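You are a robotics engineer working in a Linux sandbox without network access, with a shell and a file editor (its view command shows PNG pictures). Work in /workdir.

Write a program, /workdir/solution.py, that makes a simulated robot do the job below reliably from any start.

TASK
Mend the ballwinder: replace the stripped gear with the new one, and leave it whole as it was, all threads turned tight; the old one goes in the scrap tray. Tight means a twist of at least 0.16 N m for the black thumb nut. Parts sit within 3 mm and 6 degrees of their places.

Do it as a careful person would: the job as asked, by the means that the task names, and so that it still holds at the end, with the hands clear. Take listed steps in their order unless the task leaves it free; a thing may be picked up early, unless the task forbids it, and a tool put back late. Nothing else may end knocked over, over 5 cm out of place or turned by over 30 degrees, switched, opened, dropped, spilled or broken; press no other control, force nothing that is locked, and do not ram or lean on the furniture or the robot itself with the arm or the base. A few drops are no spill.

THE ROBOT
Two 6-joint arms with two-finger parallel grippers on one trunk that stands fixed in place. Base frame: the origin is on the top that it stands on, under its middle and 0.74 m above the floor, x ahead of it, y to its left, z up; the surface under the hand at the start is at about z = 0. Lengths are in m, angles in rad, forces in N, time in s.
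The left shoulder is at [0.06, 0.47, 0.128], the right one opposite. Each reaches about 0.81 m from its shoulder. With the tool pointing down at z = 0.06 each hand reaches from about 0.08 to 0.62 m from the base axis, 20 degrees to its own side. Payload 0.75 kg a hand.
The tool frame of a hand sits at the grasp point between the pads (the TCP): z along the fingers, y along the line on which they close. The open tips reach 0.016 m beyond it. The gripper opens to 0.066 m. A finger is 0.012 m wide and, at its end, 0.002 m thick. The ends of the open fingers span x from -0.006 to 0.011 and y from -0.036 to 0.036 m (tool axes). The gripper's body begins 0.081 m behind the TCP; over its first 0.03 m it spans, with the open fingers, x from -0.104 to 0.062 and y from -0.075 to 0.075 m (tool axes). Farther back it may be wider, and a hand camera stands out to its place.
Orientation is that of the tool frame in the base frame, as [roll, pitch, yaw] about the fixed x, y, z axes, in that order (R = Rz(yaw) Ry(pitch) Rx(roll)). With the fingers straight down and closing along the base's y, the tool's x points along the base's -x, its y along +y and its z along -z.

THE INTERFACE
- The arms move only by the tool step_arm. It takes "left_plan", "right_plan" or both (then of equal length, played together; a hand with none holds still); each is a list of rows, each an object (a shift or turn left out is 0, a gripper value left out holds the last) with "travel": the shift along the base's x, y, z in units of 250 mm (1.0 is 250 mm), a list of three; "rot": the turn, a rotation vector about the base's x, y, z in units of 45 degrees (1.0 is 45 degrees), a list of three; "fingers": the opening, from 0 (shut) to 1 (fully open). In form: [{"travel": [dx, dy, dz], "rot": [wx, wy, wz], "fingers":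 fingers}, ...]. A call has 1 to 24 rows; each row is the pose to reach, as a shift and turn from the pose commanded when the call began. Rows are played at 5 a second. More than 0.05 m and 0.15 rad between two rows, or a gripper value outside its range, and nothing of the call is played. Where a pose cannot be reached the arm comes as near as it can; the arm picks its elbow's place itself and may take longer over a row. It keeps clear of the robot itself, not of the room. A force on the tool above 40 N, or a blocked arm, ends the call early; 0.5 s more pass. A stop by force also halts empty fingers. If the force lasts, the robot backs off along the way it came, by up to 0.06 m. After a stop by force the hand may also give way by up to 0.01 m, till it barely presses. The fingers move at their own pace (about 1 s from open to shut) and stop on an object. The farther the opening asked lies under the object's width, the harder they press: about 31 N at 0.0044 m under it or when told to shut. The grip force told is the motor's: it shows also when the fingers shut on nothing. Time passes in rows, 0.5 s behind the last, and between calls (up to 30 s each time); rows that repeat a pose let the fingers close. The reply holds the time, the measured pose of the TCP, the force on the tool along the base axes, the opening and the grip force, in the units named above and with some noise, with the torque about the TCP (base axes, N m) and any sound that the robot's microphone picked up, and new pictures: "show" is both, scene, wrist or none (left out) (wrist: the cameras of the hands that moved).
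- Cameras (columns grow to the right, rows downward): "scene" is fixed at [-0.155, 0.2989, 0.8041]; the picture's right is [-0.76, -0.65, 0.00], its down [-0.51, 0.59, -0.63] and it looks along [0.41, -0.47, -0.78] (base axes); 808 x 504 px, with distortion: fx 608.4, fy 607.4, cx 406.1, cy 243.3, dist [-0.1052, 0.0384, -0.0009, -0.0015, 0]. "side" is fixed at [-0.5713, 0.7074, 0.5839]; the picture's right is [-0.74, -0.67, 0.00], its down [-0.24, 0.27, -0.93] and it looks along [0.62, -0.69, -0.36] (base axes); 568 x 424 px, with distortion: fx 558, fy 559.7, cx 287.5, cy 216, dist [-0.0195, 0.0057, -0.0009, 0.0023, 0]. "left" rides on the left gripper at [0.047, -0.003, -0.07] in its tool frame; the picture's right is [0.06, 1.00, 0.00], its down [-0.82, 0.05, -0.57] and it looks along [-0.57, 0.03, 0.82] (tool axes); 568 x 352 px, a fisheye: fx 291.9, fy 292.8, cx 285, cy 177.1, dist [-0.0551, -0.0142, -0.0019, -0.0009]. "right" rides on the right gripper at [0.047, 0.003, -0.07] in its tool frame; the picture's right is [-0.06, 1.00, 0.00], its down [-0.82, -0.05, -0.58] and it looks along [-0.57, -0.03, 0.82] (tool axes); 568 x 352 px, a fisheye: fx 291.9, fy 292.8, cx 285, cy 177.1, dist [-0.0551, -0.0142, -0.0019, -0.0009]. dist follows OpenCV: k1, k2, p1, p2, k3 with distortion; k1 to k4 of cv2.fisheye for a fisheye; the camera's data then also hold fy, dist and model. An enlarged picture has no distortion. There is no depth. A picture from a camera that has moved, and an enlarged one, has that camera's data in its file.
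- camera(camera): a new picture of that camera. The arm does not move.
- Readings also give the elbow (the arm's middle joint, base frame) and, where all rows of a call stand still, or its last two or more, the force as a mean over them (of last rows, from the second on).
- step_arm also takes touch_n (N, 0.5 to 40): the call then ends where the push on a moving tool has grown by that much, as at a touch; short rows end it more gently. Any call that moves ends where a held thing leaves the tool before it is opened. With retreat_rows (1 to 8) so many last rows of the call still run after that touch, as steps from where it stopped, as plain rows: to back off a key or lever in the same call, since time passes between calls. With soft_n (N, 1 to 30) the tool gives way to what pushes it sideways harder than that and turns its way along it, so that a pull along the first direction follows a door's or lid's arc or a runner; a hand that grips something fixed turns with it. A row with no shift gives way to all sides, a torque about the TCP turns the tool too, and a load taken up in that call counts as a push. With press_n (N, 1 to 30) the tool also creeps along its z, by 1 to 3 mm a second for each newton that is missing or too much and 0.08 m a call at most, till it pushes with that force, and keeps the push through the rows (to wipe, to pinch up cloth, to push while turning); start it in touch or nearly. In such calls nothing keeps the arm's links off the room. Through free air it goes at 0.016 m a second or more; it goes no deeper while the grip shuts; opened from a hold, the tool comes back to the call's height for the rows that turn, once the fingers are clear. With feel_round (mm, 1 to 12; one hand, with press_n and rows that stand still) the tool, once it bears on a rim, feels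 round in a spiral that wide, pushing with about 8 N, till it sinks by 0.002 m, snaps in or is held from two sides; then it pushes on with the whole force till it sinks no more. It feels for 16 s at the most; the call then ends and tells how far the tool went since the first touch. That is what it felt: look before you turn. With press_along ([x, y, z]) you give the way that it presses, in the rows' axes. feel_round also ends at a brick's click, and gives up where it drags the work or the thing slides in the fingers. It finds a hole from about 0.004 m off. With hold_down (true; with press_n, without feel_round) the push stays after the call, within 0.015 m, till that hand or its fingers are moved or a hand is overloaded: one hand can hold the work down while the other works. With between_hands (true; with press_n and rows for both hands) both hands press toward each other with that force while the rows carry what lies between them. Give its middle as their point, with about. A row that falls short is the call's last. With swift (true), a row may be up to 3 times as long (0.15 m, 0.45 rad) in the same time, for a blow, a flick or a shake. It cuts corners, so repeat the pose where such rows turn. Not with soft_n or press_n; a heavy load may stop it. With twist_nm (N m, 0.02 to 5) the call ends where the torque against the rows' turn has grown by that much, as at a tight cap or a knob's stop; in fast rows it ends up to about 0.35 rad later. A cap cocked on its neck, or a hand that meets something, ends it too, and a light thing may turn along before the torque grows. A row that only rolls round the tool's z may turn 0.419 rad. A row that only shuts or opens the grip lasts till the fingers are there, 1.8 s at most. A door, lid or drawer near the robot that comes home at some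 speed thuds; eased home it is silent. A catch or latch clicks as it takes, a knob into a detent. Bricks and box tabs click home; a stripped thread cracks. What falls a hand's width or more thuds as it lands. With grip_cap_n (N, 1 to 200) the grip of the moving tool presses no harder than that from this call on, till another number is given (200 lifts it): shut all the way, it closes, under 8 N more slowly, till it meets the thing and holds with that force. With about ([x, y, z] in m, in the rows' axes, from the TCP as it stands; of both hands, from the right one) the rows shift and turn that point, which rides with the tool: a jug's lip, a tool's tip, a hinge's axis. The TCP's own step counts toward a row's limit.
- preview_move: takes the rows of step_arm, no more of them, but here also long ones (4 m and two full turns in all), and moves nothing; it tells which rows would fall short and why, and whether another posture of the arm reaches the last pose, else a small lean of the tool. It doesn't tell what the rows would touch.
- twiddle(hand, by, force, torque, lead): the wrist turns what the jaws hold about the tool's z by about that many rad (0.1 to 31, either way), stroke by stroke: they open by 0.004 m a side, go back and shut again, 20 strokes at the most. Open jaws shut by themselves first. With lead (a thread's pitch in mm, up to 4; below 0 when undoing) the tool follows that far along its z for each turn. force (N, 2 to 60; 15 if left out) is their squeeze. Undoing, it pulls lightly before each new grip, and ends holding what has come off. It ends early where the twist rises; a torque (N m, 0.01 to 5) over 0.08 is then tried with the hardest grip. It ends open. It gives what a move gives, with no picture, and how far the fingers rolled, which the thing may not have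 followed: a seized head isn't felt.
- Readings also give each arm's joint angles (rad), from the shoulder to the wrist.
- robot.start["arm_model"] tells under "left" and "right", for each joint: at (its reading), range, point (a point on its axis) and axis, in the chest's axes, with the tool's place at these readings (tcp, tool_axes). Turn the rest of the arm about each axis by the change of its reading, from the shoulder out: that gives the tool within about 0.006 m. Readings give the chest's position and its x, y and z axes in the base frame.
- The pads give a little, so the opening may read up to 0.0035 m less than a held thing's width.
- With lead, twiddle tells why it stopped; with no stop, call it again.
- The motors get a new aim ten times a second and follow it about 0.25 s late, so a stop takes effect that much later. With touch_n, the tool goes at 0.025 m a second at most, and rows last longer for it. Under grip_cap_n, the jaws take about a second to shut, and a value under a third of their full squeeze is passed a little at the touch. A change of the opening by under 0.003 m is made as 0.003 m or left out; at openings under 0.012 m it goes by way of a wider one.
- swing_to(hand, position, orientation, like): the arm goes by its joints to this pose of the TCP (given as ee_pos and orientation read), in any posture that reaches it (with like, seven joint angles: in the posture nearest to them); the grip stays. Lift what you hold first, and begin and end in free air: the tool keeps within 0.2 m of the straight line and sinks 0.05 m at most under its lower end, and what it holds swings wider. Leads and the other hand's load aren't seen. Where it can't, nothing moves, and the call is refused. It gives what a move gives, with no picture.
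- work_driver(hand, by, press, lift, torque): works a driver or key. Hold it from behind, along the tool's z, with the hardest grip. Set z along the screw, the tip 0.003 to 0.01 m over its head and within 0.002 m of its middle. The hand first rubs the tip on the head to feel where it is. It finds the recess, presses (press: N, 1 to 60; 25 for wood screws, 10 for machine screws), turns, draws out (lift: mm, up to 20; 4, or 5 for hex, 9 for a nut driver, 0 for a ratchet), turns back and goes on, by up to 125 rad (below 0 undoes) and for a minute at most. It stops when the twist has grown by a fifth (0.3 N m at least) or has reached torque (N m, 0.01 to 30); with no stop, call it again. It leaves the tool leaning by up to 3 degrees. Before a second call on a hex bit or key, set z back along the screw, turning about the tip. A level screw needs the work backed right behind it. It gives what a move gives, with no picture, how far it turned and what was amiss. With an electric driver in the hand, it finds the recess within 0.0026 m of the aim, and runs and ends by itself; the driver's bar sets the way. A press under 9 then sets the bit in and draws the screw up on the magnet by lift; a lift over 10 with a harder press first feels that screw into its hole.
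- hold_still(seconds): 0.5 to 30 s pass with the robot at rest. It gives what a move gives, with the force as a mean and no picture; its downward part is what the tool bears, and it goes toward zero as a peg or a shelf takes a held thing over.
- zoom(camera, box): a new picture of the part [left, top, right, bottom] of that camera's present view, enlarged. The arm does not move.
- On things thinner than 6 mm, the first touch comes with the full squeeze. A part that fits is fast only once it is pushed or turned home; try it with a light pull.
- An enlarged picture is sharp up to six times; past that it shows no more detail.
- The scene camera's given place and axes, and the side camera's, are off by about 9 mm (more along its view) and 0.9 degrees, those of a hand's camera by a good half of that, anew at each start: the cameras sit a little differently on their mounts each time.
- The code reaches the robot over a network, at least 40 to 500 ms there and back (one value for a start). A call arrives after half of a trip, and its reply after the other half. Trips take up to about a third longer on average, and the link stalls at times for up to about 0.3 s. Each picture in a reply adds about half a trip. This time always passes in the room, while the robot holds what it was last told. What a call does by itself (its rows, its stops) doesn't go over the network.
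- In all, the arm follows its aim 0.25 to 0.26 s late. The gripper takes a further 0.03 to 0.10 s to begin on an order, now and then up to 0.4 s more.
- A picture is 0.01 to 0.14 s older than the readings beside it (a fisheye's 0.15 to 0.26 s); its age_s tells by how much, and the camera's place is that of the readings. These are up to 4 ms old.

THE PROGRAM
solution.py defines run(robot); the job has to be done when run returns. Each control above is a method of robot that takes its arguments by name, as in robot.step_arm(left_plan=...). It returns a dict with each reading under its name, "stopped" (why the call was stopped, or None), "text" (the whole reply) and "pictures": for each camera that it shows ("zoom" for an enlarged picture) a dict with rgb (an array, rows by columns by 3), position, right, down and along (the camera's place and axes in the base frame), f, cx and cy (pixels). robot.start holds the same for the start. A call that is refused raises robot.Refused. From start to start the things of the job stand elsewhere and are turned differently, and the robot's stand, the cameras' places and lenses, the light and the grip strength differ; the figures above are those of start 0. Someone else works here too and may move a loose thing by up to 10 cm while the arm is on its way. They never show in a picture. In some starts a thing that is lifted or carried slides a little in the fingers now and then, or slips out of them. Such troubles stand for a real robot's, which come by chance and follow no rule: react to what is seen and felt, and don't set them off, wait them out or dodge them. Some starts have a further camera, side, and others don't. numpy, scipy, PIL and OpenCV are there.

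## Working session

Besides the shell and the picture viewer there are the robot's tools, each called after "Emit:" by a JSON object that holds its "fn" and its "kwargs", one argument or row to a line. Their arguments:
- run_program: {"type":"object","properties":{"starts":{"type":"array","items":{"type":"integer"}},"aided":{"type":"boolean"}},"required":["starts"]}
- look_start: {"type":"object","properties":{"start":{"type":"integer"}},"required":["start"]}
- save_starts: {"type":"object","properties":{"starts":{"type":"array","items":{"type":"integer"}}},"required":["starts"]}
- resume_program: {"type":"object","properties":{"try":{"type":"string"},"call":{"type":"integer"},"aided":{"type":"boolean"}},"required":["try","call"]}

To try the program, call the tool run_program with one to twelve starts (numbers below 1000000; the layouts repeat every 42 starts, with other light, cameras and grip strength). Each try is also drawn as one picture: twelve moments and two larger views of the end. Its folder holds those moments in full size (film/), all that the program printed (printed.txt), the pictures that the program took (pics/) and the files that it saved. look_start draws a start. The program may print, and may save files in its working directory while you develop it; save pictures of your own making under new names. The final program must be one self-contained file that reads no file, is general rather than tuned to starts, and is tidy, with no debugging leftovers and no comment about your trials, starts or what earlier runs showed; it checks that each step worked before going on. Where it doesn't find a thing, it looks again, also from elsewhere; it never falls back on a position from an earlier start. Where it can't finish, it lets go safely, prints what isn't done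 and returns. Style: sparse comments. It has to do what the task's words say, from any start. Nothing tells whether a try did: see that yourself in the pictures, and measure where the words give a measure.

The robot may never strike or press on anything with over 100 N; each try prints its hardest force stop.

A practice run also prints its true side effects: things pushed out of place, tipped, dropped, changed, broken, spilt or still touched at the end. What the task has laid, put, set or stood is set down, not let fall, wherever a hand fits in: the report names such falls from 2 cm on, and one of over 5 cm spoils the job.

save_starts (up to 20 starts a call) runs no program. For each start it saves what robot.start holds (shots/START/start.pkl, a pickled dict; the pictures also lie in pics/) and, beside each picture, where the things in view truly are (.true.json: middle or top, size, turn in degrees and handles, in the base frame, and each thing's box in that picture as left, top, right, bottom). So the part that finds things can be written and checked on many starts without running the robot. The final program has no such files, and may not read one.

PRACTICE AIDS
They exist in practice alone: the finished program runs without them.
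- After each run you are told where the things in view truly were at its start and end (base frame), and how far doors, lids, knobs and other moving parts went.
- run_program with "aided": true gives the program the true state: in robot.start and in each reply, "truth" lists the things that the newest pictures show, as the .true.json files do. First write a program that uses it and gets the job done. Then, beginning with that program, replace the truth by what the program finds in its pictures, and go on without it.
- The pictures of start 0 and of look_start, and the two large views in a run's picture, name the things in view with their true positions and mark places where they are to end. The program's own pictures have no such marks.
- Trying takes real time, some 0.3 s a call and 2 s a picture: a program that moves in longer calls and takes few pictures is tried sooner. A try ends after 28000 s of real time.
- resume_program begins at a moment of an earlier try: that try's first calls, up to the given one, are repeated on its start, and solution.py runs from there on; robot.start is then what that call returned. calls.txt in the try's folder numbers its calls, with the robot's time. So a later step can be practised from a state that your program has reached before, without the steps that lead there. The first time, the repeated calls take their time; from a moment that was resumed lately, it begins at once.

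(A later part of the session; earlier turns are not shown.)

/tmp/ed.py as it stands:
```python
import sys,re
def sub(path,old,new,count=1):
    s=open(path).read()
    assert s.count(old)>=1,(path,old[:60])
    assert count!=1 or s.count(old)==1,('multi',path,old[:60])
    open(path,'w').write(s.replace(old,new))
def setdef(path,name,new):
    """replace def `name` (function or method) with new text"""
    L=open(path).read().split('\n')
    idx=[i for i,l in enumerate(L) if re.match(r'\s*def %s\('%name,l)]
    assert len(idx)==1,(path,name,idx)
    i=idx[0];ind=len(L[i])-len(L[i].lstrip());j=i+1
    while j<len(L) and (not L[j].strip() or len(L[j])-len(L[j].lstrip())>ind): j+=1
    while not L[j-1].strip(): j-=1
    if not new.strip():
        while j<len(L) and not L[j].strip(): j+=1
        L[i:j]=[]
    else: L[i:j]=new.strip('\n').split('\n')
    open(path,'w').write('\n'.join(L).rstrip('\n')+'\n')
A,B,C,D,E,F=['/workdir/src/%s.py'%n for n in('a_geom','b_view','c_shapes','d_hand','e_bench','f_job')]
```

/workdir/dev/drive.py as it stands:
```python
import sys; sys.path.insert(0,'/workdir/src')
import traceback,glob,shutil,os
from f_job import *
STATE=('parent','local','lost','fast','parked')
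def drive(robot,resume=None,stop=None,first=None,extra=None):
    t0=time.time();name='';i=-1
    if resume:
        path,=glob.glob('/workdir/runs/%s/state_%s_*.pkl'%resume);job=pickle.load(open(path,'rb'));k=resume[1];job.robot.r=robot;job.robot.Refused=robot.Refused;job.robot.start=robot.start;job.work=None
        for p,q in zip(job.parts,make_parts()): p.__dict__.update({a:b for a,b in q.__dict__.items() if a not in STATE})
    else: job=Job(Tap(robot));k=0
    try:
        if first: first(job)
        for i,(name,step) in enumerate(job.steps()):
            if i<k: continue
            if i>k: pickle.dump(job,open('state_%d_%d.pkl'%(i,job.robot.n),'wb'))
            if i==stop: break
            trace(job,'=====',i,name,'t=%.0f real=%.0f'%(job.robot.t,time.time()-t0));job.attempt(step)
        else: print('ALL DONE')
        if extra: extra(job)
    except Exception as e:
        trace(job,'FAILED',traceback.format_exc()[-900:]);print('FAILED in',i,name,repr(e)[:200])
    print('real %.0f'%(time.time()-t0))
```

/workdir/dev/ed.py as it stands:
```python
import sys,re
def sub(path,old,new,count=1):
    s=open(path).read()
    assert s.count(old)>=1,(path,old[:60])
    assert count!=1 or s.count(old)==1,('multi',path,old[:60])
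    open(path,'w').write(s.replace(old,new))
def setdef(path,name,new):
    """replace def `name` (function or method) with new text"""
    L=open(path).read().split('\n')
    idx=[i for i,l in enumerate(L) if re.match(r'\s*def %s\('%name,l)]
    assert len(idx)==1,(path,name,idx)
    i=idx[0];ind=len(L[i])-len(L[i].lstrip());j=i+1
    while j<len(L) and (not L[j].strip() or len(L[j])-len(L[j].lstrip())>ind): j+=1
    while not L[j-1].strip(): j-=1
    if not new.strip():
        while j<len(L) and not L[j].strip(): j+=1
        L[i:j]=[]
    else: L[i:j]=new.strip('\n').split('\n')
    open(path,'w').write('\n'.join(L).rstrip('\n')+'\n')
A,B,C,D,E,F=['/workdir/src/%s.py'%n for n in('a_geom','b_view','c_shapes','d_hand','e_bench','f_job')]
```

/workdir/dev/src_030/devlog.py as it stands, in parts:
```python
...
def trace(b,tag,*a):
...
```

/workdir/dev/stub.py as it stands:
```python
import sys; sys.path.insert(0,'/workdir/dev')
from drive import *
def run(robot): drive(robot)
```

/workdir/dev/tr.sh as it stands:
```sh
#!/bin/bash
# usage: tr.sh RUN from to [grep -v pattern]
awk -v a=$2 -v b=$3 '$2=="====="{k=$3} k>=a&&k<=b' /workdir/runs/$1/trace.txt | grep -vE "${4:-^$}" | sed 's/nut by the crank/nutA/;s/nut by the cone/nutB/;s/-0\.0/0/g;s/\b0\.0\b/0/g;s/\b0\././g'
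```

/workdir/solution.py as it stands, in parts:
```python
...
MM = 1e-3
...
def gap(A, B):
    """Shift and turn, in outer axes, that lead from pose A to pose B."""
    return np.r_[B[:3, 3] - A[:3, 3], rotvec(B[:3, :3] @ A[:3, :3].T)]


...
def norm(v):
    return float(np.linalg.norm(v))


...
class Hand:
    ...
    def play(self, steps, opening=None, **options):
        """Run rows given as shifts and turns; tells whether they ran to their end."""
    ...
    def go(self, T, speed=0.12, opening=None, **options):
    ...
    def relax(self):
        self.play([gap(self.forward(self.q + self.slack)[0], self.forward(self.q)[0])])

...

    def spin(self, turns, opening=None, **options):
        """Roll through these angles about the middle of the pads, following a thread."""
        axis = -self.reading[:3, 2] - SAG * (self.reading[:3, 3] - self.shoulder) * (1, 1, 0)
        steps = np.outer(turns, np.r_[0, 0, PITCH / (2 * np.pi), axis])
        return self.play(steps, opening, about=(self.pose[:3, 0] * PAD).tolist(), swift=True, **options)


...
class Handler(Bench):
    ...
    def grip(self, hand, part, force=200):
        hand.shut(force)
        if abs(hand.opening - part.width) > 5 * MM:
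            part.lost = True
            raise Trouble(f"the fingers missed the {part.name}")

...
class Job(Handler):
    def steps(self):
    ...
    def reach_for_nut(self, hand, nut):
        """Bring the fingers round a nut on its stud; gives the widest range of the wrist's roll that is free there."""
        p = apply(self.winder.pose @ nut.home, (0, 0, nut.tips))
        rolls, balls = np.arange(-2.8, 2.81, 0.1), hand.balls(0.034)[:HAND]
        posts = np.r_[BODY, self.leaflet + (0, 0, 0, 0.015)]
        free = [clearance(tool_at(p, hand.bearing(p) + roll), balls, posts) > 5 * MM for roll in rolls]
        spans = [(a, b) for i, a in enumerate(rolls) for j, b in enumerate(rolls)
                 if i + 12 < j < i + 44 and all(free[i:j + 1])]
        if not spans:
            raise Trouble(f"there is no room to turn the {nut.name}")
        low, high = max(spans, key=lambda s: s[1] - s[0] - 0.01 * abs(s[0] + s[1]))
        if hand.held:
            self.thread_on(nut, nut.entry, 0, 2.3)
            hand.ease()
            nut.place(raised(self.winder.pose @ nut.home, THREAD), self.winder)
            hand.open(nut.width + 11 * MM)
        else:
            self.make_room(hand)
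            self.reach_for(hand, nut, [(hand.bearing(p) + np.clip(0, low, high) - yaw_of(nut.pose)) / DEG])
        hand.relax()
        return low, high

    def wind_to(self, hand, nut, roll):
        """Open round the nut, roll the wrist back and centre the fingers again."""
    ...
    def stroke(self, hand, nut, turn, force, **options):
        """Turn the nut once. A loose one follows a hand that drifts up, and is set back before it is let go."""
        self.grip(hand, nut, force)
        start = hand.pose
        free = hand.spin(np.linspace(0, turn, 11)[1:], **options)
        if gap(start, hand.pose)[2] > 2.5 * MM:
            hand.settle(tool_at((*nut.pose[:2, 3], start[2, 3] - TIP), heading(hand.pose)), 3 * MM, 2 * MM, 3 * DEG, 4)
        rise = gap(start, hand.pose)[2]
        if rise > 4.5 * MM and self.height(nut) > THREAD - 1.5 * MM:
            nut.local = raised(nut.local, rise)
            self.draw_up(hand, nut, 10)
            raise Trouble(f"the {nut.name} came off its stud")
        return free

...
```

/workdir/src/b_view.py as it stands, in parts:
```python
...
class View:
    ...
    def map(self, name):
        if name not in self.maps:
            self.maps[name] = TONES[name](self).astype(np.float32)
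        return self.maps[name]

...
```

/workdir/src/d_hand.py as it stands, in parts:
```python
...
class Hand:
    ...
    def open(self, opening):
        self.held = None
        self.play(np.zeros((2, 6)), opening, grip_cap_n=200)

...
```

View /workdir/dev/a.png

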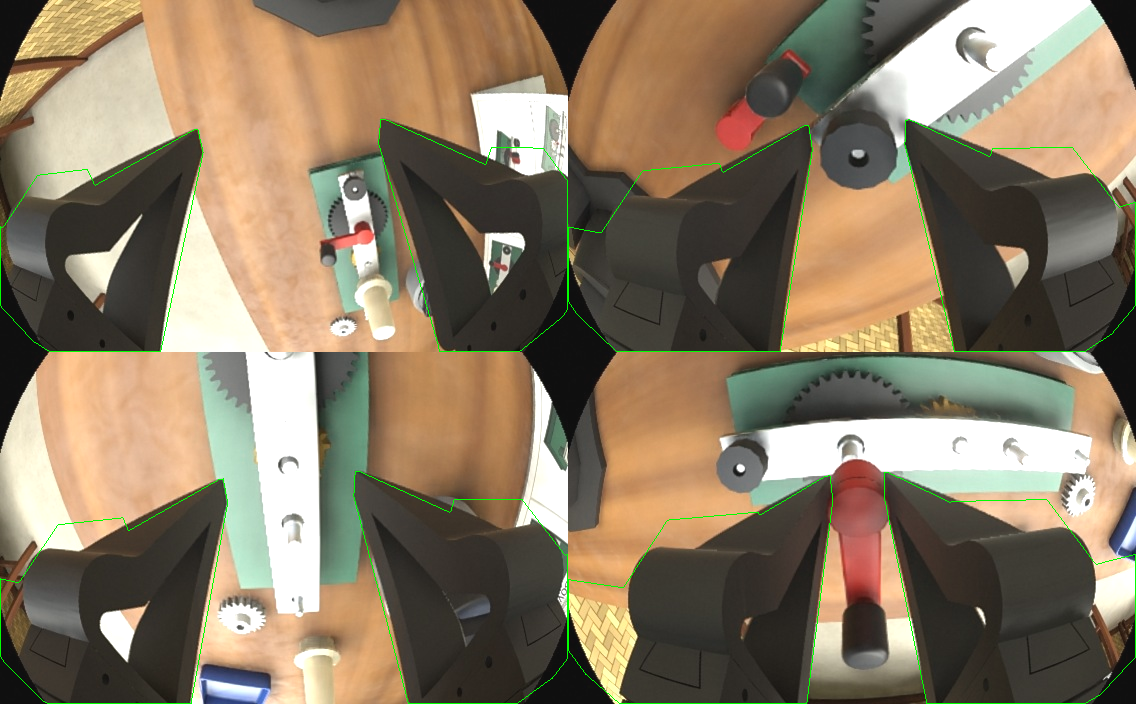

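View /workdir/dev/b.png

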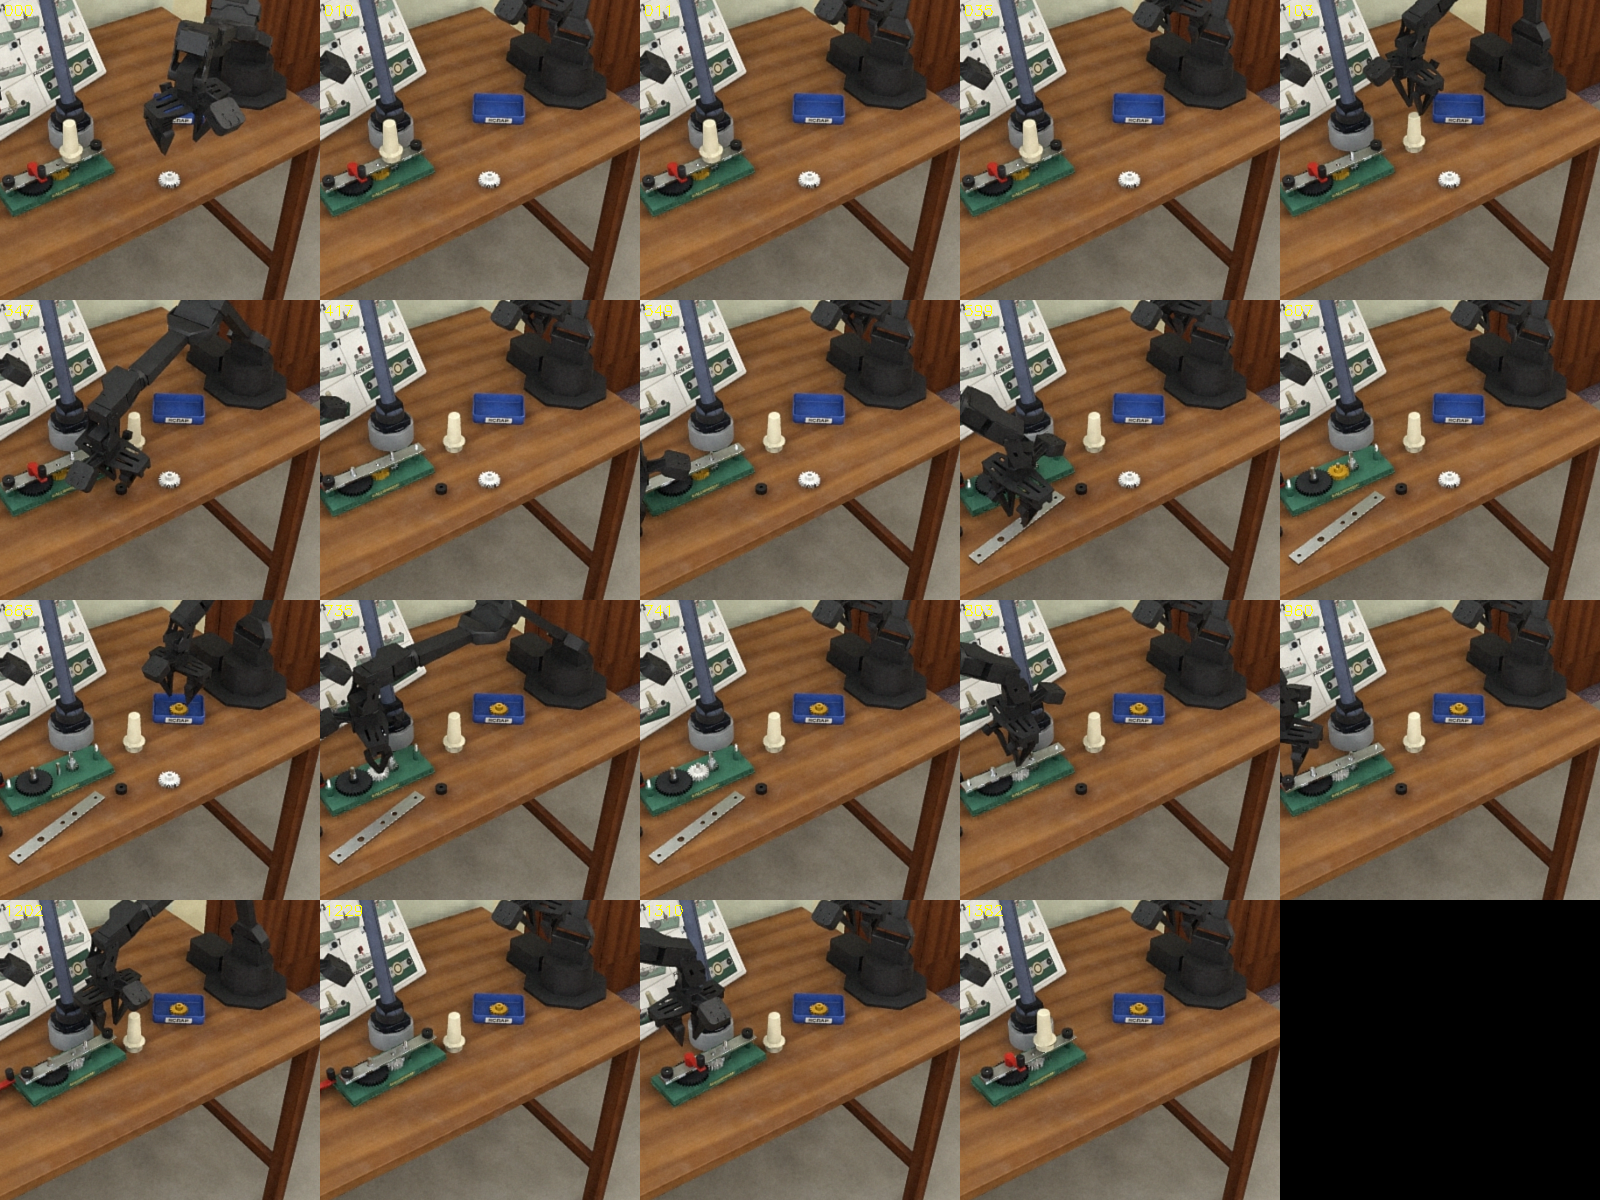

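```bash
cd /workdir && cat > /tmp/p5.py <<'E'
import sys; sys.path.insert(0,'/workdir/dev')
from ed import *
sub(D,'def spin(self, turns, opening=None, **options):','def spin(self, turns, opening=None, shift=(0, 0), **options):')
sub(D,'''        return self.play(steps, opening, about''','''        steps[:, :2] = np.linspace((0, 0), shift, len(steps))
        return self.play(steps, opening, about''')
sub(F,'''        hand.relax()
        return low, high
''','''        hand.relax()
        self.anchor = nut.pose
        return low, high
''')
sub(F,'''        """Turn the nut once. A loose one follows a hand that drifts up, and is set back before it is let go."""
        self.grip(hand, nut, force)
        start = hand.pose
        free = hand.spin(np.linspace(0, turn, 11)[1:], **options)
        trace(self, "drift", f(gap(start, hand.pose)[2] / MM))  # DEV
''','''        """Turn the nut once, easing the winder back where it has crept.

        A loose nut follows a hand that drifts up, and is set back before it is let go.
        """
        self.grip(hand, nut, force)
        start, back = hand.pose, gap(nut.pose, self.anchor)[:2]
        free = hand.spin(np.linspace(0, turn, 11)[1:], shift=back * 3 * MM / max(norm(back), 6 * MM), **options)
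        trace(self, "drift", f(gap(start, hand.pose)[:3] / MM), "crept", f(-back / MM))  # DEV
''')
E
python3 /tmp/p5.py; cp dev/stub.py solution.py; python3 dev/build.py /tmp/s.py
```

```text
unused globals set()
1749 lines; longest 125
```

Emit:
{"fn": "run_program", "kwargs": {
  "starts": [22,21,9,15,34,24,25,59],
  "aided": true
}}

```text
start 22: the program ran to its end; ended at 1399 s after 1337 calls; force stops 0; side effects: none; picture: runs/033_start22/film.png
truly, at the start (base frame, m): large drive gear middle [0.11, -0.147, 0.035], turned 90.0 degrees; spindle pinion middle [0.11, -0.059, 0.035], turned 90.0 degrees; new gear middle [0.162, 0.06, 0.01], turned 35.0 degrees; bridge plate middle [0.11, -0.1, 0.042], turned 90.0 degrees; black thumb nut middle [0.11, -0.2, 0.052], turned 90.0 degrees; black thumb nut middle [0.11, 0.0, 0.052], turned 90.0 degrees; ballwinder crank middle [0.131, -0.147, 0.073], turned 90.0 degrees; winding cone middle [0.11, -0.059, 0.094], turned 90.0 degrees; stripped gear middle [0.11, -0.091, 0.028], turned 90.0 degrees; scrap tray top [0.209, 0.235, 0.004], turned 73.0 degrees; ballwinder base middle [0.11, -0.1, 0.029], turned 90.0 degrees; scrap tray middle [0.209, 0.235, 0.013], turned 73.0 degrees
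truly, at the end (base frame, m): large drive gear middle [0.107, -0.151, 0.035], turned 90.0 degrees; spindle pinion middle [0.107, -0.063, 0.035], turned 90.0 degrees; new gear middle [0.107, -0.095, 0.028], turned 90.0 degrees; bridge plate middle [0.107, -0.103, 0.042], turned 90.0 degrees; black thumb nut middle [0.107, -0.204, 0.052], turned -79.0 degrees; black thumb nut middle [0.107, -0.004, 0.052], turned -178.0 degrees; ballwinder crank middle [0.127, -0.151, 0.073], turned 89.0 degrees; winding cone middle [0.107, -0.063, 0.094], turned -59.0 degrees; stripped gear middle [0.21, 0.235, 0.014], turned 126.0 degrees; scrap tray top [0.209, 0.235, 0.004], turned 73.0 degrees; scrap tray middle [0.209, 0.235, 0.013], turned 73.0 degrees; ballwinder base middle [0.107, -0.104, 0.029], turned 90.0 degrees; leaflet middle [-0.193, -0.06, 0.133], turned 94.0 degrees
Setback: the fingers missed the nut by the cone.
Setback: the nut by the cone came off its stud.
Setback: the bridge isn't where it was.
Setback: the fingers missed the nut by the cone.
ALL DONE
real 2210

start 21: the program ran to its end; ended at 1301 s after 1304 calls; force stops 0; side effects: none; picture: runs/033_start21/film.png
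truly, at the start (base frame, m): large drive gear middle [0.11, -0.147, 0.035], turned 90.0 degrees; spindle pinion middle [0.11, -0.059, 0.035], turned 90.0 degrees; new gear middle [0.239, 0.097, 0.01], turned -23.0 degrees; bridge plate middle [0.11, -0.1, 0.042], turned 90.0 degrees; black thumb nut middle [0.11, -0.2, 0.052], turned 90.0 degrees; black thumb nut middle [0.11, 0.0, 0.052], turned 90.0 degrees; ballwinder crank middle [0.131, -0.147, 0.073], turned 90.0 degrees; winding cone middle [0.11, -0.059, 0.094], turned 90.0 degrees; stripped gear middle [0.11, -0.091, 0.028], turned 90.0 degrees; scrap tray top [0.06, 0.256, 0.004], turned 53.0 degrees; ballwinder base middle [0.11, -0.1, 0.029], turned 90.0 degrees; scrap tray middle [0.06, 0.256, 0.013], turned 53.0 degrees
truly, at the end (base frame, m): large drive gear middle [0.108, -0.139, 0.035], turned 92.0 degrees; spindle pinion middle [0.105, -0.051, 0.035], turned 92.0 degrees; new gear middle [0.106, -0.084, 0.028], turned -70.0 degrees; bridge plate middle [0.106, -0.092, 0.042], turned 92.0 degrees; black thumb nut middle [0.109, -0.193, 0.052], turned -62.0 degrees; black thumb nut middle [0.103, 0.007, 0.052], turned 113.0 degrees; ballwinder crank middle [0.128, -0.139, 0.073], turned 92.0 degrees; winding cone middle [0.105, -0.051, 0.094], turned -54.0 degrees; stripped gear middle [0.061, 0.258, 0.014], turned 111.0 degrees; scrap tray top [0.06, 0.256, 0.004], turned 53.0 degrees; scrap tray middle [0.06, 0.256, 0.013], turned 53.0 degrees; ballwinder base middle [0.106, -0.093, 0.029], turned 92.0 degrees
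ALL DONE
real 2137

start 9: the program ran to its end; ended at 1242 s after 1183 calls; force stops 0; side effects: none; picture: runs/033_start9/film.png
truly, at the start (base frame, m): large drive gear middle [0.16, -0.097, 0.035], turned 90.0 degrees; spindle pinion middle [0.16, -0.009, 0.035], turned 90.0 degrees; new gear middle [0.201, 0.239, 0.01], turned 15.0 degrees; bridge plate middle [0.16, -0.05, 0.042], turned 90.0 degrees; black thumb nut middle [0.16, -0.15, 0.052], turned 90.0 degrees; black thumb nut middle [0.16, 0.05, 0.052], turned 90.0 degrees; ballwinder crank middle [0.181, -0.097, 0.073], turned 90.0 degrees; winding cone middle [0.16, -0.009, 0.094], turned 90.0 degrees; stripped gear middle [0.16, -0.041, 0.028], turned 90.0 degrees; ballwinder base middle [0.16, -0.05, 0.029], turned 90.0 degrees; scrap tray middle [0.02, 0.28, 0.013], turned 96.0 degrees
truly, at the end (base frame, m): large drive gear middle [0.154, -0.083, 0.035], turned 94.0 degrees; spindle pinion middle [0.151, 0.005, 0.035], turned 88.0 degrees; new gear middle [0.152, -0.027, 0.028], turned -36.0 degrees; bridge plate middle [0.152, -0.035, 0.042], turned 92.0 degrees; black thumb nut middle [0.156, -0.136, 0.052], turned -71.0 degrees; black thumb nut middle [0.148, 0.064, 0.052], turned -113.0 degrees; ballwinder crank middle [0.175, -0.082, 0.073], turned 92.0 degrees; winding cone middle [0.151, 0.005, 0.094], turned -27.0 degrees; stripped gear middle [0.018, 0.276, 0.014], turned 20.0 degrees; scrap tray middle [0.02, 0.28, 0.013], turned 96.0 degrees; ballwinder base middle [0.152, -0.036, 0.029], turned 92.0 degrees; leaflet middle [-0.188, -0.093, 0.133], turned 86.0 degrees
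ALL DONE
real 1986

start 15: the program ran to its end; ended at 1169 s after 1142 calls; force stops 0; side effects: none; picture: runs/033_start15/film.png
truly, at the start (base frame, m): large drive gear middle [0.14, 0.097, 0.035], turned -90.0 degrees; spindle pinion middle [0.14, 0.009, 0.035], turned -90.0 degrees; new gear middle [0.013, -0.097, 0.01], turned 48.0 degrees; bridge plate middle [0.14, 0.05, 0.042], turned -90.0 degrees; black thumb nut middle [0.14, 0.15, 0.052], turned -90.0 degrees; black thumb nut middle [0.14, -0.05, 0.052], turned -90.0 degrees; ballwinder crank middle [0.119, 0.097, 0.073], turned -90.0 degrees; winding cone middle [0.14, 0.009, 0.094], turned -90.0 degrees; stripped gear middle [0.14, 0.041, 0.028], turned -90.0 degrees; scrap tray top [0.14, -0.237, 0.004], turned -2.0 degrees; leaflet middle [0.352, -0.018, 0.133], turned -97.0 degrees; ballwinder base middle [0.14, 0.05, 0.029], turned -90.0 degrees; scrap tray middle [0.14, -0.237, 0.013], turned -2.0 degrees
truly, at the end (base frame, m): large drive gear middle [0.135, 0.093, 0.035], turned -90.0 degrees; spindle pinion middle [0.134, 0.005, 0.035], turned -90.0 degrees; new gear middle [0.134, 0.037, 0.028], turned 90.0 degrees; bridge plate middle [0.135, 0.045, 0.042], turned -90.0 degrees; black thumb nut middle [0.135, 0.146, 0.052], turned 19.0 degrees; black thumb nut middle [0.134, -0.054, 0.052], turned 103.0 degrees; ballwinder crank middle [0.114, 0.093, 0.073], turned -91.0 degrees; winding cone middle [0.134, 0.005, 0.094], turned 12.0 degrees; stripped gear middle [0.14, -0.236, 0.014], turned -130.0 degrees; scrap tray top [0.141, -0.237, 0.004], turned -2.0 degrees; scrap tray middle [0.141, -0.237, 0.013], turned -2.0 degrees; ballwinder base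 middle [0.134, 0.046, 0.029], turned -90.0 degrees; leaflet middle [0.352, -0.018, 0.133], turned -97.0 degrees
ALL DONE
real 1890

start 34: the program ran to its end; ended at 327 s after 298 calls; force stops 0; side effects: none; picture: runs/033_start34/film.png
truly, at the start (base frame, m): large drive gear middle [0.11, -0.147, 0.035], turned 90.0 degrees; spindle pinion middle [0.11, -0.059, 0.035], turned 90.0 degrees; new gear middle [0.239, -0.025, 0.01], turned 119.0 degrees; bridge plate middle [0.11, -0.1, 0.042], turned 90.0 degrees; black thumb nut middle [0.11, -0.2, 0.052], turned 90.0 degrees; black thumb nut middle [0.11, 0.0, 0.052], turned 90.0 degrees; ballwinder crank middle [0.131, -0.147, 0.073], turned 90.0 degrees; winding cone middle [0.11, -0.059, 0.094], turned 90.0 degrees; stripped gear middle [0.11, -0.091, 0.028], turned 90.0 degrees; scrap tray top [0.026, 0.152, 0.004], turned -23.0 degrees
truly, at the end (base frame, m): large drive gear middle [0.113, -0.131, 0.035], turned 99.0 degrees; spindle pinion middle [0.1, -0.045, 0.035], turned 97.0 degrees; new gear middle [0.239, -0.025, 0.01], turned 119.0 degrees; bridge plate middle [0.106, -0.085, 0.042], turned 98.0 degrees; black thumb nut middle [0.12, -0.184, 0.052], turned 98.0 degrees; black thumb nut middle [0.092, 0.014, 0.058], turned -36.0 degrees; ballwinder crank middle [0.133, -0.128, 0.073], turned 99.0 degrees; winding cone middle [0.177, 0.091, 0.045], turned -30.0 degrees; stripped gear middle [0.105, -0.076, 0.028], turned 98.0 degrees; scrap tray top [0.026, 0.152, 0.004], turned -23.0 degrees; scrap tray middle [0.026, 0.152, 0.013], turned -23.0 degrees; ballwinder base middle [0.106, -0.085, 0.029], turned 98.0 degrees
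Setback: the nut by the cone won't come off.
Setback: there is no room to turn the nut by the cone.
Setback: there is no room to turn the nut by the cone.
Setback: there is no room to turn the nut by the cone.
Setback: there is no room to turn the nut by the cone.
Setback: there is no room to turn the nut by the cone.
FAILED in 2 take off the nut by the cone Trouble('too many setbacks')
real 580

start 24: the program ran to its end; ended at 1398 s after 1185 calls; force stops 0; side effects: none; picture: runs/033_start24/film.png
truly, at the start (base frame, m): large drive gear middle [0.16, -0.097, 0.035], turned 90.0 degrees; spindle pinion middle [0.16, -0.009, 0.035], turned 90.0 degrees; new gear middle [0.122, 0.123, 0.01], turned 164.0 degrees; bridge plate middle [0.16, -0.05, 0.042], turned 90.0 degrees; black thumb nut middle [0.16, -0.15, 0.052], turned 90.0 degrees; black thumb nut middle [0.16, 0.05, 0.052], turned 90.0 degrees; ballwinder crank middle [0.181, -0.097, 0.073], turned 90.0 degrees; winding cone middle [0.16, -0.009, 0.094], turned 90.0 degrees; stripped gear middle [0.16, -0.041, 0.028], turned 90.0 degrees; scrap tray top [0.201, 0.248, 0.004], turned 90.0 degrees; ballwinder base middle [0.16, -0.05, 0.029], turned 90.0 degrees; scrap tray middle [0.201, 0.248, 0.013], turned 90.0 degrees
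truly, at the end (base frame, m): large drive gear middle [0.152, -0.094, 0.035], turned 90.0 degrees; spindle pinion middle [0.152, -0.007, 0.035], turned 90.0 degrees; new gear middle [0.152, -0.039, 0.028], turned 126.0 degrees; bridge plate middle [0.152, -0.047, 0.042], turned 90.0 degrees; black thumb nut middle [0.152, -0.148, 0.052], turned 163.0 degrees; black thumb nut middle [0.151, 0.052, 0.052], turned 65.0 degrees; ballwinder crank middle [0.172, -0.094, 0.073], turned 90.0 degrees; winding cone middle [0.152, -0.007, 0.094], turned -13.0 degrees; stripped gear middle [0.204, 0.248, 0.014], turned 142.0 degrees; scrap tray top [0.201, 0.248, 0.004], turned 90.0 degrees; scrap tray middle [0.201, 0.248, 0.013], turned 90.0 degrees; ballwinder base middle [0.152, -0.048, 0.029], turned 90.0 degrees; leaflet middle [-0.205, 0.086, 0.133], turned 88.0 degrees
ALL DONE
real 2129

start 25: the program ran to its end; ended at 1203 s after 1224 calls; force stops 0; side effects: none; picture: runs/033_start25/film.png
truly, at the start (base frame, m): large drive gear middle [0.14, 0.097, 0.035], turned -90.0 degrees; spindle pinion middle [0.14, 0.009, 0.035], turned -90.0 degrees; new gear middle [0.034, 0.112, 0.01], turned 25.0 degrees; bridge plate middle [0.14, 0.05, 0.042], turned -90.0 degrees; black thumb nut middle [0.14, 0.15, 0.052], turned -90.0 degrees; black thumb nut middle [0.14, -0.05, 0.052], turned -90.0 degrees; ballwinder crank middle [0.119, 0.097, 0.073], turned -90.0 degrees; winding cone middle [0.14, 0.009, 0.094], turned -90.0 degrees; stripped gear middle [0.14, 0.041, 0.028], turned -90.0 degrees; scrap tray top [0.226, -0.256, 0.004], turned -111.0 degrees; leaflet middle [0.393, 0.133, 0.133], turned -104.0 degrees; ballwinder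 base middle [0.14, 0.05, 0.029], turned -90.0 degrees; scrap tray middle [0.226, -0.256, 0.013], turned -111.0 degrees
truly, at the end (base frame, m): large drive gear middle [0.137, 0.086, 0.035], turned -93.0 degrees; spindle pinion middle [0.134, -0.002, 0.035], turned -92.0 degrees; new gear middle [0.135, 0.03, 0.028], turned -92.0 degrees; bridge plate middle [0.136, 0.039, 0.042], turned -92.0 degrees; black thumb nut middle [0.139, 0.139, 0.052], turned 139.0 degrees; black thumb nut middle [0.131, -0.06, 0.052], turned 65.0 degrees; ballwinder crank middle [0.116, 0.087, 0.073], turned -93.0 degrees; winding cone middle [0.134, -0.002, 0.094], turned 41.0 degrees; stripped gear middle [0.227, -0.255, 0.014], turned 125.0 degrees; scrap tray top [0.226, -0.256, 0.004], turned -111.0 degrees; scrap tray middle [0.226, -0.256, 0.013], turned -111.0 degrees; leaflet middle [0.393, 0.133, 0.133], turned -104.0 degrees; ballwinder base middle [0.135, 0.04, 0.029], turned -92.0 degrees
ALL DONE
real 1930

start 59: the program ran to its end; ended at 732 s after 516 calls; force stops 0; side effects: none; picture: runs/033_start59/film.png
truly, at the start (base frame, m): large drive gear middle [0.14, 0.097, 0.035], turned -90.0 degrees; spindle pinion middle [0.14, 0.009, 0.035], turned -90.0 degrees; new gear middle [0.263, -0.09, 0.01], turned -81.0 degrees; bridge plate middle [0.14, 0.05, 0.042], turned -90.0 degrees; black thumb nut middle [0.14, 0.15, 0.052], turned -90.0 degrees; black thumb nut middle [0.14, -0.05, 0.052], turned -90.0 degrees; ballwinder crank middle [0.119, 0.097, 0.073], turned -90.0 degrees; winding cone middle [0.14, 0.009, 0.094], turned -90.0 degrees; stripped gear middle [0.14, 0.041, 0.028], turned -90.0 degrees; scrap tray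 top [0.119, -0.282, 0.004], turned -81.0 degrees; leaflet middle [0.43, -0.038, 0.133], turned -85.0 degrees; ballwinder base middle [0.14, 0.05, 0.029], turned -90.0 degrees; scrap tray middle [0.119, -0.282, 0.013], turned -81.0 degrees
truly, at the end (base frame, m): large drive gear middle [0.138, 0.089, 0.035], turned -92.0 degrees; spindle pinion middle [0.137, 0.001, 0.035], turned -88.0 degrees; new gear middle [0.263, -0.09, 0.01], turned -81.0 degrees; bridge plate middle [0.25, 0.141, 0.003], turned -75.0 degrees; black thumb nut middle [0.173, 0.209, 0.008], turned 157.0 degrees; black thumb nut middle [0.236, -0.014, 0.008], turned 0.0 degrees; ballwinder crank middle [0.107, 0.172, 0.026], turned 0.0 degrees; winding cone middle [0.141, -0.143, 0.045], turned 33.0 degrees; stripped gear middle [0.138, 0.033, 0.028], turned -91.0 degrees; scrap tray top [0.119, -0.282, 0.004], turned -81.0 degrees; ballwinder base middle [0.138, 0.042, 0.029], turned -91.0 degrees; leaflet middle [0.43, -0.038, 0.133], turned -85.0 degrees; scrap tray middle [0.119, -0.282, 0.013], turned -81.0 degrees
Setback: the right arm was stopped on its way.
Setback: the right arm can't reach there.
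Setback: the right arm can't reach there.
Setback: the right arm can't reach there.
Setback: the right arm can't reach there.
Setback: the right arm can't reach there.
FAILED in 6 scrap the stripped gear Trouble('too many setbacks')
real 1144
```

```bash
cd /workdir; dev/tr.sh 033_start34 2 2 'look|locate|shut|wood' | cut -c1-170 | head -70
```

```text
92 ===== 2 take off the nutB t=100 real=174
93 route left [108.8 1.2 120.0] roll .2 lack 0 z [136.2 136.2]
98 route left [108.9 1.6 109.1] roll .2 lack 1 z [119.6 109.1]
113 hand round l tip [100.5 0 50.5] ax [.1 0] roll .2 F [-.4 4.0 -1.5] Tz .02 op 42.9
118 hand wound h=1.3 l tip [100.1 0 50.0] ax [.1 0] roll .2 F [-.5 3.1 -1.1] Tz 01 op 33.7
120 drift [2.1 1.8 -.1] crept [0 -.7]
129 hand wound h=.5 l tip [99.0 .5 46.2] ax [0 .2] roll .2 F [-.1 1.4 -.8] Tz 02 op 34.3
131 drift [.4 5.5 .3] crept [0 -.5]
140 hand wound h=.8 l tip [101.6 .3 47.6] ax [0 .1] roll .2 F [.7 -7.8 -.7] Tz 01 op 33.7
142 drift [0 .9 .2] crept [.2 -.8]
151 hand wound h=1.2 l tip [98.4 -.5 51.0] ax [-.1 -.2] roll .2 F [-.5 4.5 .7] Tz 05 op 33.7
153 drift [-.3 6.7 .2] crept [0 -.8]
159 hand wound h=1.5 l tip [99.1 -.6 47.0] ax [-.2 .7] roll .2 F [-.3 6.3 -.2] Tz .01 op 34.3
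161 drift [-.1 7.2 .1] crept [.1 -.7]
169 hand wound h=2.0 l tip [100.5 .6 48.8] ax [.2 0] roll .2 F [.3 -7.5 .1] Tz 01 op 33.7
171 drift [.4 3.1 .2] crept [.2 -.7]
177 hand wound h=2.4 l tip [98.7 -.5 49.2] ax [0 .3] roll .2 F [-.5 1.9 .1] Tz .00 op 33.7
179 drift [-.3 6.2 -1.4] crept [.2 -.8]
188 hand wound h=2.9 l tip [101.0 .3 49.0] ax [.1 0] roll .2 F [.7 -7.6 -.4] Tz 01 op 34.3
190 drift [.2 3.2 .3] crept [.1 -.8]
199 hand wound h=3.3 l tip [100.5 .4 49.7] ax [0 .2] roll .2 F [-.1 -2.8 -.9] Tz .02 op 34.0
201 drift [-.2 4.1 .6] crept [.2 -.9]
210 hand wound h=3.9 l tip [100.3 -.7 48.2] ax [.2 .2] roll .2 F [.1 2.1 1.5] Tz .00 op 33.7
212 drift [.2 7.3 -.4] crept [.3 -.8]
221 hand wound h=4.2 l tip [97.7 .6 53.1] ax [0 -.4] roll .2 F [.4 -3.6 -1.3] Tz 02 op 33.7
223 drift [0 8.7 .4] crept [.2 -.9]
230 hand wound h=4.5 l tip [99.7 0 51.7] ax [.1 -.4] roll .2 F [.6 -6.3 1.3] Tz 03 op 33.7
232 drift [-.2 4.1 .7] crept [.3 -.8]
241 hand wound h=4.9 l tip [101.5 -.2 49.3] ax [-.3 .3] roll .2 F [-.6 .2 1.2] Tz .05 op 34.0
243 drift [-.1 2.3 .1] crept [.2 -.9]
252 hand wound h=4.9 l tip [99.6 3.6 56.0] ax [-.2 -.5] roll .3 F [2.5 -6.6 0] Tz 02 op 34.7
254 drift [-.6 14.2 .7] crept [-18.6 8.6]
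261 hand wound h=5.5 l tip [98.9 .4 52.6] ax [-.2 -.4] roll .2 F [1.1 -4.9 1.3] Tz .02 op 34.3
263 drift [0 6.5 .6] crept [-17.3 7.3]
270 hand wound h=5.8 l tip [100.2 -.7 53.0] ax [.3 .1] roll .2 F [.9 -1.8 -1.0] Tz .00 op 33.7
272 drift [0 4.7 0] crept [-17.7 7.4]
281 hand wound h=6.0 l tip [101.9 .7 53.5] ax [.1 .5] roll .2 F [.3 -1.0 -.5] Tz .01 op 33.7
282 hand up l tip [102.1 .5 53.5] ax [.1 .6] roll .2 F [1.0 .8 .3] Tz .00 op 23.8
283 hand up l tip [103.8 0 53.8] ax [.1 1.0] roll .2 F [.1 -.3 -10.8] Tz .01 op 23.8
284 hand up l tip [103.4 .1 55.2] ax [.1 1.1] roll .2 F [.4 .6 -12.0] Tz .03 op 23.8
285 hand up l tip [102.6 -.2 58.2] ax [.1 1.2] roll .2 F [.4 -.5 -15.1] Tz .04 op 23.4
289 SETBACK the nutB won't come off
291 route left [140.0 291.4 250.0] roll -.2 lack 0 z [129.2 250.0]
294 SETBACK there is no room to turn the nutB
295 SETBACK there is no room to turn the nutB
296 SETBACK there is no room to turn the nutB
297 SETBACK there is no room to turn the nutB
298 SETBACK there is no room to turn the nutB
298 FAILED Traceback (most recent call last):
  File "/workdir/dev/drive.py", line 17, in drive
    trace(job,'=====',i,name,'t=%.0f real=%.0f'%(job.robot.t,time.time()-t0));job.attempt(step)
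                                                                              ~~~~~~~~~~~^^^^^^
  File "/workdir/src/f_job.py", line 262, in attempt
    raise Trouble("too many setbacks")
d_hand.Trouble: too many setbacks
```

```bash
cd /workdir && dev/tr.sh 033_start59 6 6 'XXX' | cut -c1-260 | head -20; echo; grep -B7 SETBACK runs/033_start22/trace.txt | cut -c1-170 | sed 's/nut by the cone/nutB/'
```

```text
512 ===== 6 scrap the stripped gear t=720 real=1106
513 route left [140.0 291.3 250.0] roll -.2 lack 0 z [31.8 250.0]
515 route right [140.9 35.9 120.0] roll .1 lack 0 z [280.0 280.0]
516 !! step_arm right hand out of reach, approached as far as the arm can: row 13 (row 13: joint 5 at its end (1 is at the shoulder); short by .009 m and .017 rad)
516 SETBACK the right arm was stopped on its way
516 SETBACK the right arm can't reach there
516 SETBACK the right arm can't reach there
516 SETBACK the right arm can't reach there
516 SETBACK the right arm can't reach there
516 SETBACK the right arm can't reach there
516 FAILED Traceback (most recent call last):
  File "/workdir/dev/drive.py", line 17, in drive
    trace(job,'=====',i,name,'t=%.0f real=%.0f'%(job.robot.t,time.time()-t0));job.attempt(step)
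                                                                              ~~~~~~~~~~~^^^^^^
  File "/workdir/src/f_job.py", line 262, in attempt
    raise Trouble("too many setbacks")
d_hand.Trouble: too many setbacks


144 hand wound h=0.7 l tip [100.6 -0.6 51.4] ax [0.1 -0.2] roll 0.0 F [-0.2 1.0 -1.1] Tz -0.03 op 34.5
145 hand shut l tip [99.9 0.1 51.6] ax [-0.0 -0.3] roll 0.0 F [-0.7 3.6 0.4] Tz 0.03 op 24.4
146 drift [0.4 5.3 -0.0] crept [0.1 -0.8]
150 look l [-0.0 -0.1 -0.1 0.0 -0.0 -0.0] [0.0 0.1 0.0] 0.82
150 locate nutB [-0.0 0.1 0.4 -0.0 -0.0 0.0] 0.71 0.97 True true-est [-0.1 -0 -0.3] tilt 0
155 hand wound h=1.0 l tip [103.6 0.9 45.1] ax [-0.1 1.2] roll 0.0 F [-0.2 3.8 0.7] Tz 0.01 op 34.3
156 hand shut l tip [103.3 -0.0 45.2] ax [-0.1 1.0] roll 0.0 F [0.4 1.7 1.5] Tz -0.19 op 28.8
156 SETBACK the fingers missed the nutB
--
290 hand wound h=5.6 l tip [96.0 -0.3 56.7] ax [0.0 -0.7] roll -1.1 F [1.0 -7.8 -0.4] Tz -0.03 op 33.8
291 hand shut l tip [98.3 2.0 56.4] ax [-0.4 -0.2] roll -1.1 F [-1.1 1.9 0.2] Tz 0.05 op 22.8
292 drift [5.0 1.0 5.9] crept [-0.5 0.2]
294 hand up l tip [96.4 0.1 62.1] ax [0.5 -1.2] roll 2.8 F [0.7 -4.8 14.6] Tz 0.04 op 22.8
295 hand up l tip [100.4 0.0 61.8] ax [0.4 -0.0] roll 2.8 F [-0.2 2.8 -0.1] Tz 0.03 op 22.5
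296 hand up l tip [101.6 -0.0 61.7] ax [0.4 0.3] roll 2.8 F [-1.0 1.7 -2.5] Tz 0.00 op 22.5
297 hand up l tip [99.0 -0.0 67.7] ax [0.4 0.1] roll 2.8 F [-1.3 6.5 -1.0] Tz -0.03 op 22.5
298 SETBACK the nutB came off its stud
--
697 ===== 8 fit the bridge t=726 real=1158
698 wood crank 0.24 
698 wood stripped gear 0.24 
698 route right [225.7 -187.7 54.8] roll 0.3 lack 0 z [94.8 94.8]
703 look r [0.1 0.2 -0.0 0.1 -0.1 -0.0] [-0.1 0.0 -0.0] 0.73
703 locate bridge [21.7 -18.0 -0.7 -0.0 0.0 0.4] 0.10 0.60 False true-est [-66.4 20.3 2] tilt 0
703 locate bridge [13.4 -52.2 -2.8 -1.1 -3.2 0.3] 0.07 0.71 False true-est [-32.2 12.1 4.1] tilt 0
703 SETBACK the bridge isn't where it was
--
1102 hand wound h=2.0 r tip [98.0 -2.3 47.5] ax [-0.3 -0.5] roll -0.0 F [0.6 1.4 -1.1] Tz 0.02 op 33.8
1103 hand shut r tip [98.2 0.1 47.5] ax [-0.4 -0.5] roll -0.0 F [-0.6 -2.0 -1.0] Tz 0.02 op 24.4
1104 drift [0.5 -1.5 0.1] crept [-1.6 -2.8]
1108 look r [0.1 -0.1 -0.2 0.0 0.0 0.0] [-0.1 0.2 0.0] 0.83
1108 locate nutB [0.3 -0.3 -0.7 0.1 0.1 0.0] 0.77 0.95 True true-est [0.3 0.3 0.4] tilt 0
1111 hand wound h=1.3 r tip [100.3 0.9 45.7] ax [-0.0 0.1] roll -0.0 F [0.3 -1.7 0.7] Tz 0.00 op 34.5
1112 hand shut r tip [99.1 0.1 44.3] ax [-0.1 -0.2] roll 0.0 F [1.6 -2.3 -0.7] Tz 0.37 op 28.1
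1112 SETBACK the fingers missed the nutB
```

```bash
cd /workdir && cat > dev/wound.py <<'E'
import sys,re,glob,numpy as np
for r in sorted(sum((glob.glob('runs/%s_*'%a) for a in sys.argv[1:]),[])):
    out=[]
    for h in 'lr':
        R=[]
        for l in open(r+'/trace.txt'):
            m=re.search(r'wound h=(\S+) %s tip \[(.*?)\].* F \[(.*?)\]'%h,l)
            if m:
                t=np.array(m.group(2).split(),float);R.append([abs(t[0])-100,t[1],t[2]-48.5-float(m.group(1)),*map(float,m.group(3).split())])
        if R:
            R=np.array(R);out.append('%s n=%d rms %s zmean %.1f zmin %.1f Fy90 %.1f'%(h,len(R),np.sqrt((R[:,:3]**2).mean(0)).round(1),R[:,2].mean(),R[:,2].min(),np.percentile(abs(R[:,4]),90)))
    print(r[5:],*out,sep=' | ')
E
python3 dev/wound.py 030 033; awk '$1>=241 && $1<=254' runs/033_start34/trace.txt | cut -c1-170
```

```text
030_start0 | l n=21 rms [0.6 0.6 1.1] zmean -0.8 zmin -3.0 Fy90 5.1 | r n=21 rms [0.6 0.8 1.2] zmean -0.5 zmin -2.2 Fy90 5.1
030_start12 | l n=22 rms [0.5 0.7 1. ] zmean -0.4 zmin -1.8 Fy90 3.7 | r n=21 rms [0.9 0.6 1. ] zmean -0.1 zmin -1.5 Fy90 5.3
030_start15 | l n=22 rms [0.7 0.5 1.2] zmean -0.8 zmin -2.3 Fy90 4.9 | r n=22 rms [0.7 0.7 1.3] zmean -0.6 zmin -2.4 Fy90 6.7
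030_start17 | l n=21 rms [0.5 0.8 1.5] zmean -1.1 zmin -3.6 Fy90 3.2 | r n=25 rms [0.9 0.8 1.5] zmean -1.1 zmin -3.0 Fy90 5.0
030_start2 | l n=21 rms [0.7 0.6 1.4] zmean -1.1 zmin -2.6 Fy90 5.1 | r n=22 rms [0.5 0.8 1.3] zmean -0.9 zmin -3.6 Fy90 5.9
030_start22 | l n=18 rms [0.9 1.3 2.6] zmean -2.1 zmin -5.3 Fy90 6.6 | r n=16 rms [0.7 0.6 1. ] zmean -0.5 zmin -2.2 Fy90 3.5
030_start35 | l n=39 rms [0.7 0.8 1.6] zmean -0.6 zmin -3.7 Fy90 7.0 | r n=37 rms [0.7 0.6 1.1] zmean -0.9 zmin -2.2 Fy90 4.2
030_start8 | l n=26 rms [1.1 0.6 1.5] zmean -1.0 zmin -3.1 Fy90 4.0 | r n=22 rms [0.5 0.6 1.1] zmean -0.6 zmin -2.4 Fy90 3.6
033_start15 | l n=22 rms [0.9 0.7 1.2] zmean -1.1 zmin -2.1 Fy90 5.1 | r n=22 rms [0.6 0.9 1.4] zmean -1.3 zmin -2.6 Fy90 6.2
033_start21 | l n=33 rms [0.8 0.9 2.1] zmean -1.3 zmin -4.5 Fy90 7.5 | r n=21 rms [0.7 0.7 1.1] zmean -0.8 zmin -2.1 Fy90 3.7
033_start22 | l n=14 rms [1.7 0.8 2.8] zmean -0.8 zmin -4.7 Fy90 7.1 | r n=37 rms [1.1 0.8 2. ] zmean -1.2 zmin -6.0 Fy90 5.2
033_start24 | l n=22 rms [1.  0.8 1.2] zmean -0.2 zmin -2.2 Fy90 3.8 | r n=21 rms [0.8 0.7 1. ] zmean -0.7 zmin -2.1 Fy90 4.1
033_start25 | l n=21 rms [0.7 0.7 1.3] zmean -0.8 zmin -2.9 Fy90 4.6 | r n=23 rms [1.1 0.7 1.2] zmean -0.5 zmin -2.3 Fy90 5.5
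033_start34 | l n=17 rms [1.2 1.  2.2] zmean -1.4 zmin -4.2 Fy90 7.5
033_start59 | l n=11 rms [0.6 0.6 1.3] zmean -0.7 zmin -2.1 Fy90 4.2 | r n=12 rms [0.7 0.7 1.5] zmean -1.2 zmin -2.7 Fy90 7.0
033_start9 | l n=22 rms [0.8 0.6 1.3] zmean -1.1 zmin -2.9 Fy90 6.4 | r n=22 rms [0.6 0.6 1.1] zmean -0.9 zmin -2.3 Fy90 3.9
241 hand wound h=4.9 l tip [101.5 -0.2 49.3] ax [-0.3 0.3] roll 0.2 F [-0.6 0.2 1.2] Tz 0.05 op 34.0
242 hand shut l tip [101.5 0.3 49.2] ax [-0.3 0.3] roll 0.2 F [-1.1 -0.3 2.2] Tz -0.03 op 24.1
243 drift [-0.1 2.3 0.1] crept [0.2 -0.9]
247 look l [-0.0 -0.0 0.0 -0.1 0.0 0.0] [-9.4 9.8 5.4] 0.10 0.45
247 locate nut by the cone [-0.0 0.0 -1.3 -0.0 -0.0 0.0] 0.18 0.94 False true-est [-0.6 1.3 1.1] tilt 0
252 hand wound h=4.9 l tip [99.6 3.6 56.0] ax [-0.2 -0.5] roll 0.3 F [2.5 -6.6 0.0] Tz -0.02 op 34.7
253 hand shut l tip [100.0 -2.4 55.9] ax [0.1 -0.4] roll 0.3 F [4.9 -4.8 -0.1] Tz -0.08 op 22.4
254 drift [-0.6 14.2 0.7] crept [-18.6 8.6]
```

```bash
cd /workdir && cat dev/ov.py | head -20; python3 dev/ov.py 033_start34 236 247 258 267; sed -n 240,254p runs/033_start34/calls.txt | tr '\n' ';'; awk '$1>=254 && $1<=268' runs/033_start34/trace.txt | cut -c1-170
```

```text
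import sys; sys.path.insert(0,'/workdir/src');sys.path.insert(0,'/workdir/dev')
from f_job import *
from draw import draw,mont
def mk(t):
    rgb,f,c,d=t
    return View(dict(rgb=cv2.imdecode(rgb,1),f=f[0],fy=f[1],cx=c[0],cy=c[1],dist=d,model='fisheye' if d is not None and len(d)==4 else None,position=(0,0,0),right=(1,0,0),down=(0,1,0),along=(0,0,1)))
def looks(run):
    out={}
    with open(f'/workdir/runs/{run}/looks.pkl','rb') as o:
        try:
            while 1:
                l=pickle.load(o)
                if 'V' in l: out[l['n']]=l
                elif l['n'] in out: out[l['n']]['parts'][l['part']]=l['pose']
        except EOFError: return out
if __name__=='__main__':
    L=looks(sys.argv[1]);P={p.name:p for p in make_parts()};ims=[]
    if len(sys.argv)<3: print(list(L));sys.exit()
    for a in sys.argv[2:]:
        l=L[int(a.rstrip('zr'))];v=mk(l['V']['z' in a])
240 262.7 s step_arm;241 263.5 s step_arm;242 265.0 s step_arm;243 267.6 s step_arm;244 269.8 s step_arm;245 270.9 s hold_still;246 271.1 s camera;247 271.2 s zoom;248 273.4 s step_arm;249 274.2 s step_arm;250 275.1 s step_arm;251 275.9 s step_arm;252 276.7 s step_arm;253 278.1 s step_arm;254 280.8 s step_arm;254 drift [-0.6 14.2 0.7] crept [-18.6 8.6]
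258 look l [0.4 -3.1 -0.2 0.2 0.3 -1.4] [3.7 -1.0 1.4] 0.87
258 locate nut by the cone [-0.2 -0.0 0.6 0.0 -0.1 0.0] 0.59 0.85 True true-est [0.1 0.8 -0.8] tilt 0
261 hand wound h=5.5 l tip [98.9 0.4 52.6] ax [-0.2 -0.4] roll 0.2 F [1.1 -4.9 1.3] Tz 0.02 op 34.3
262 hand shut l tip [99.0 0.4 52.7] ax [-0.5 -0.4] roll 0.2 F [-0.1 -4.7 0.0] Tz 0.00 op 22.4
263 drift [-0.0 6.5 0.6] crept [-17.3 7.3]
267 look l [0.0 0.0 -0.6 -0.1 -0.0 -0.2] [0.2 0.2 0.3] 0.89
267 locate nut by the cone [-0.1 0.2 0.4 -0.1 -0.0 0.0] 0.68 0.85 True true-est [-0.1 1 -0.1] tilt 0
```

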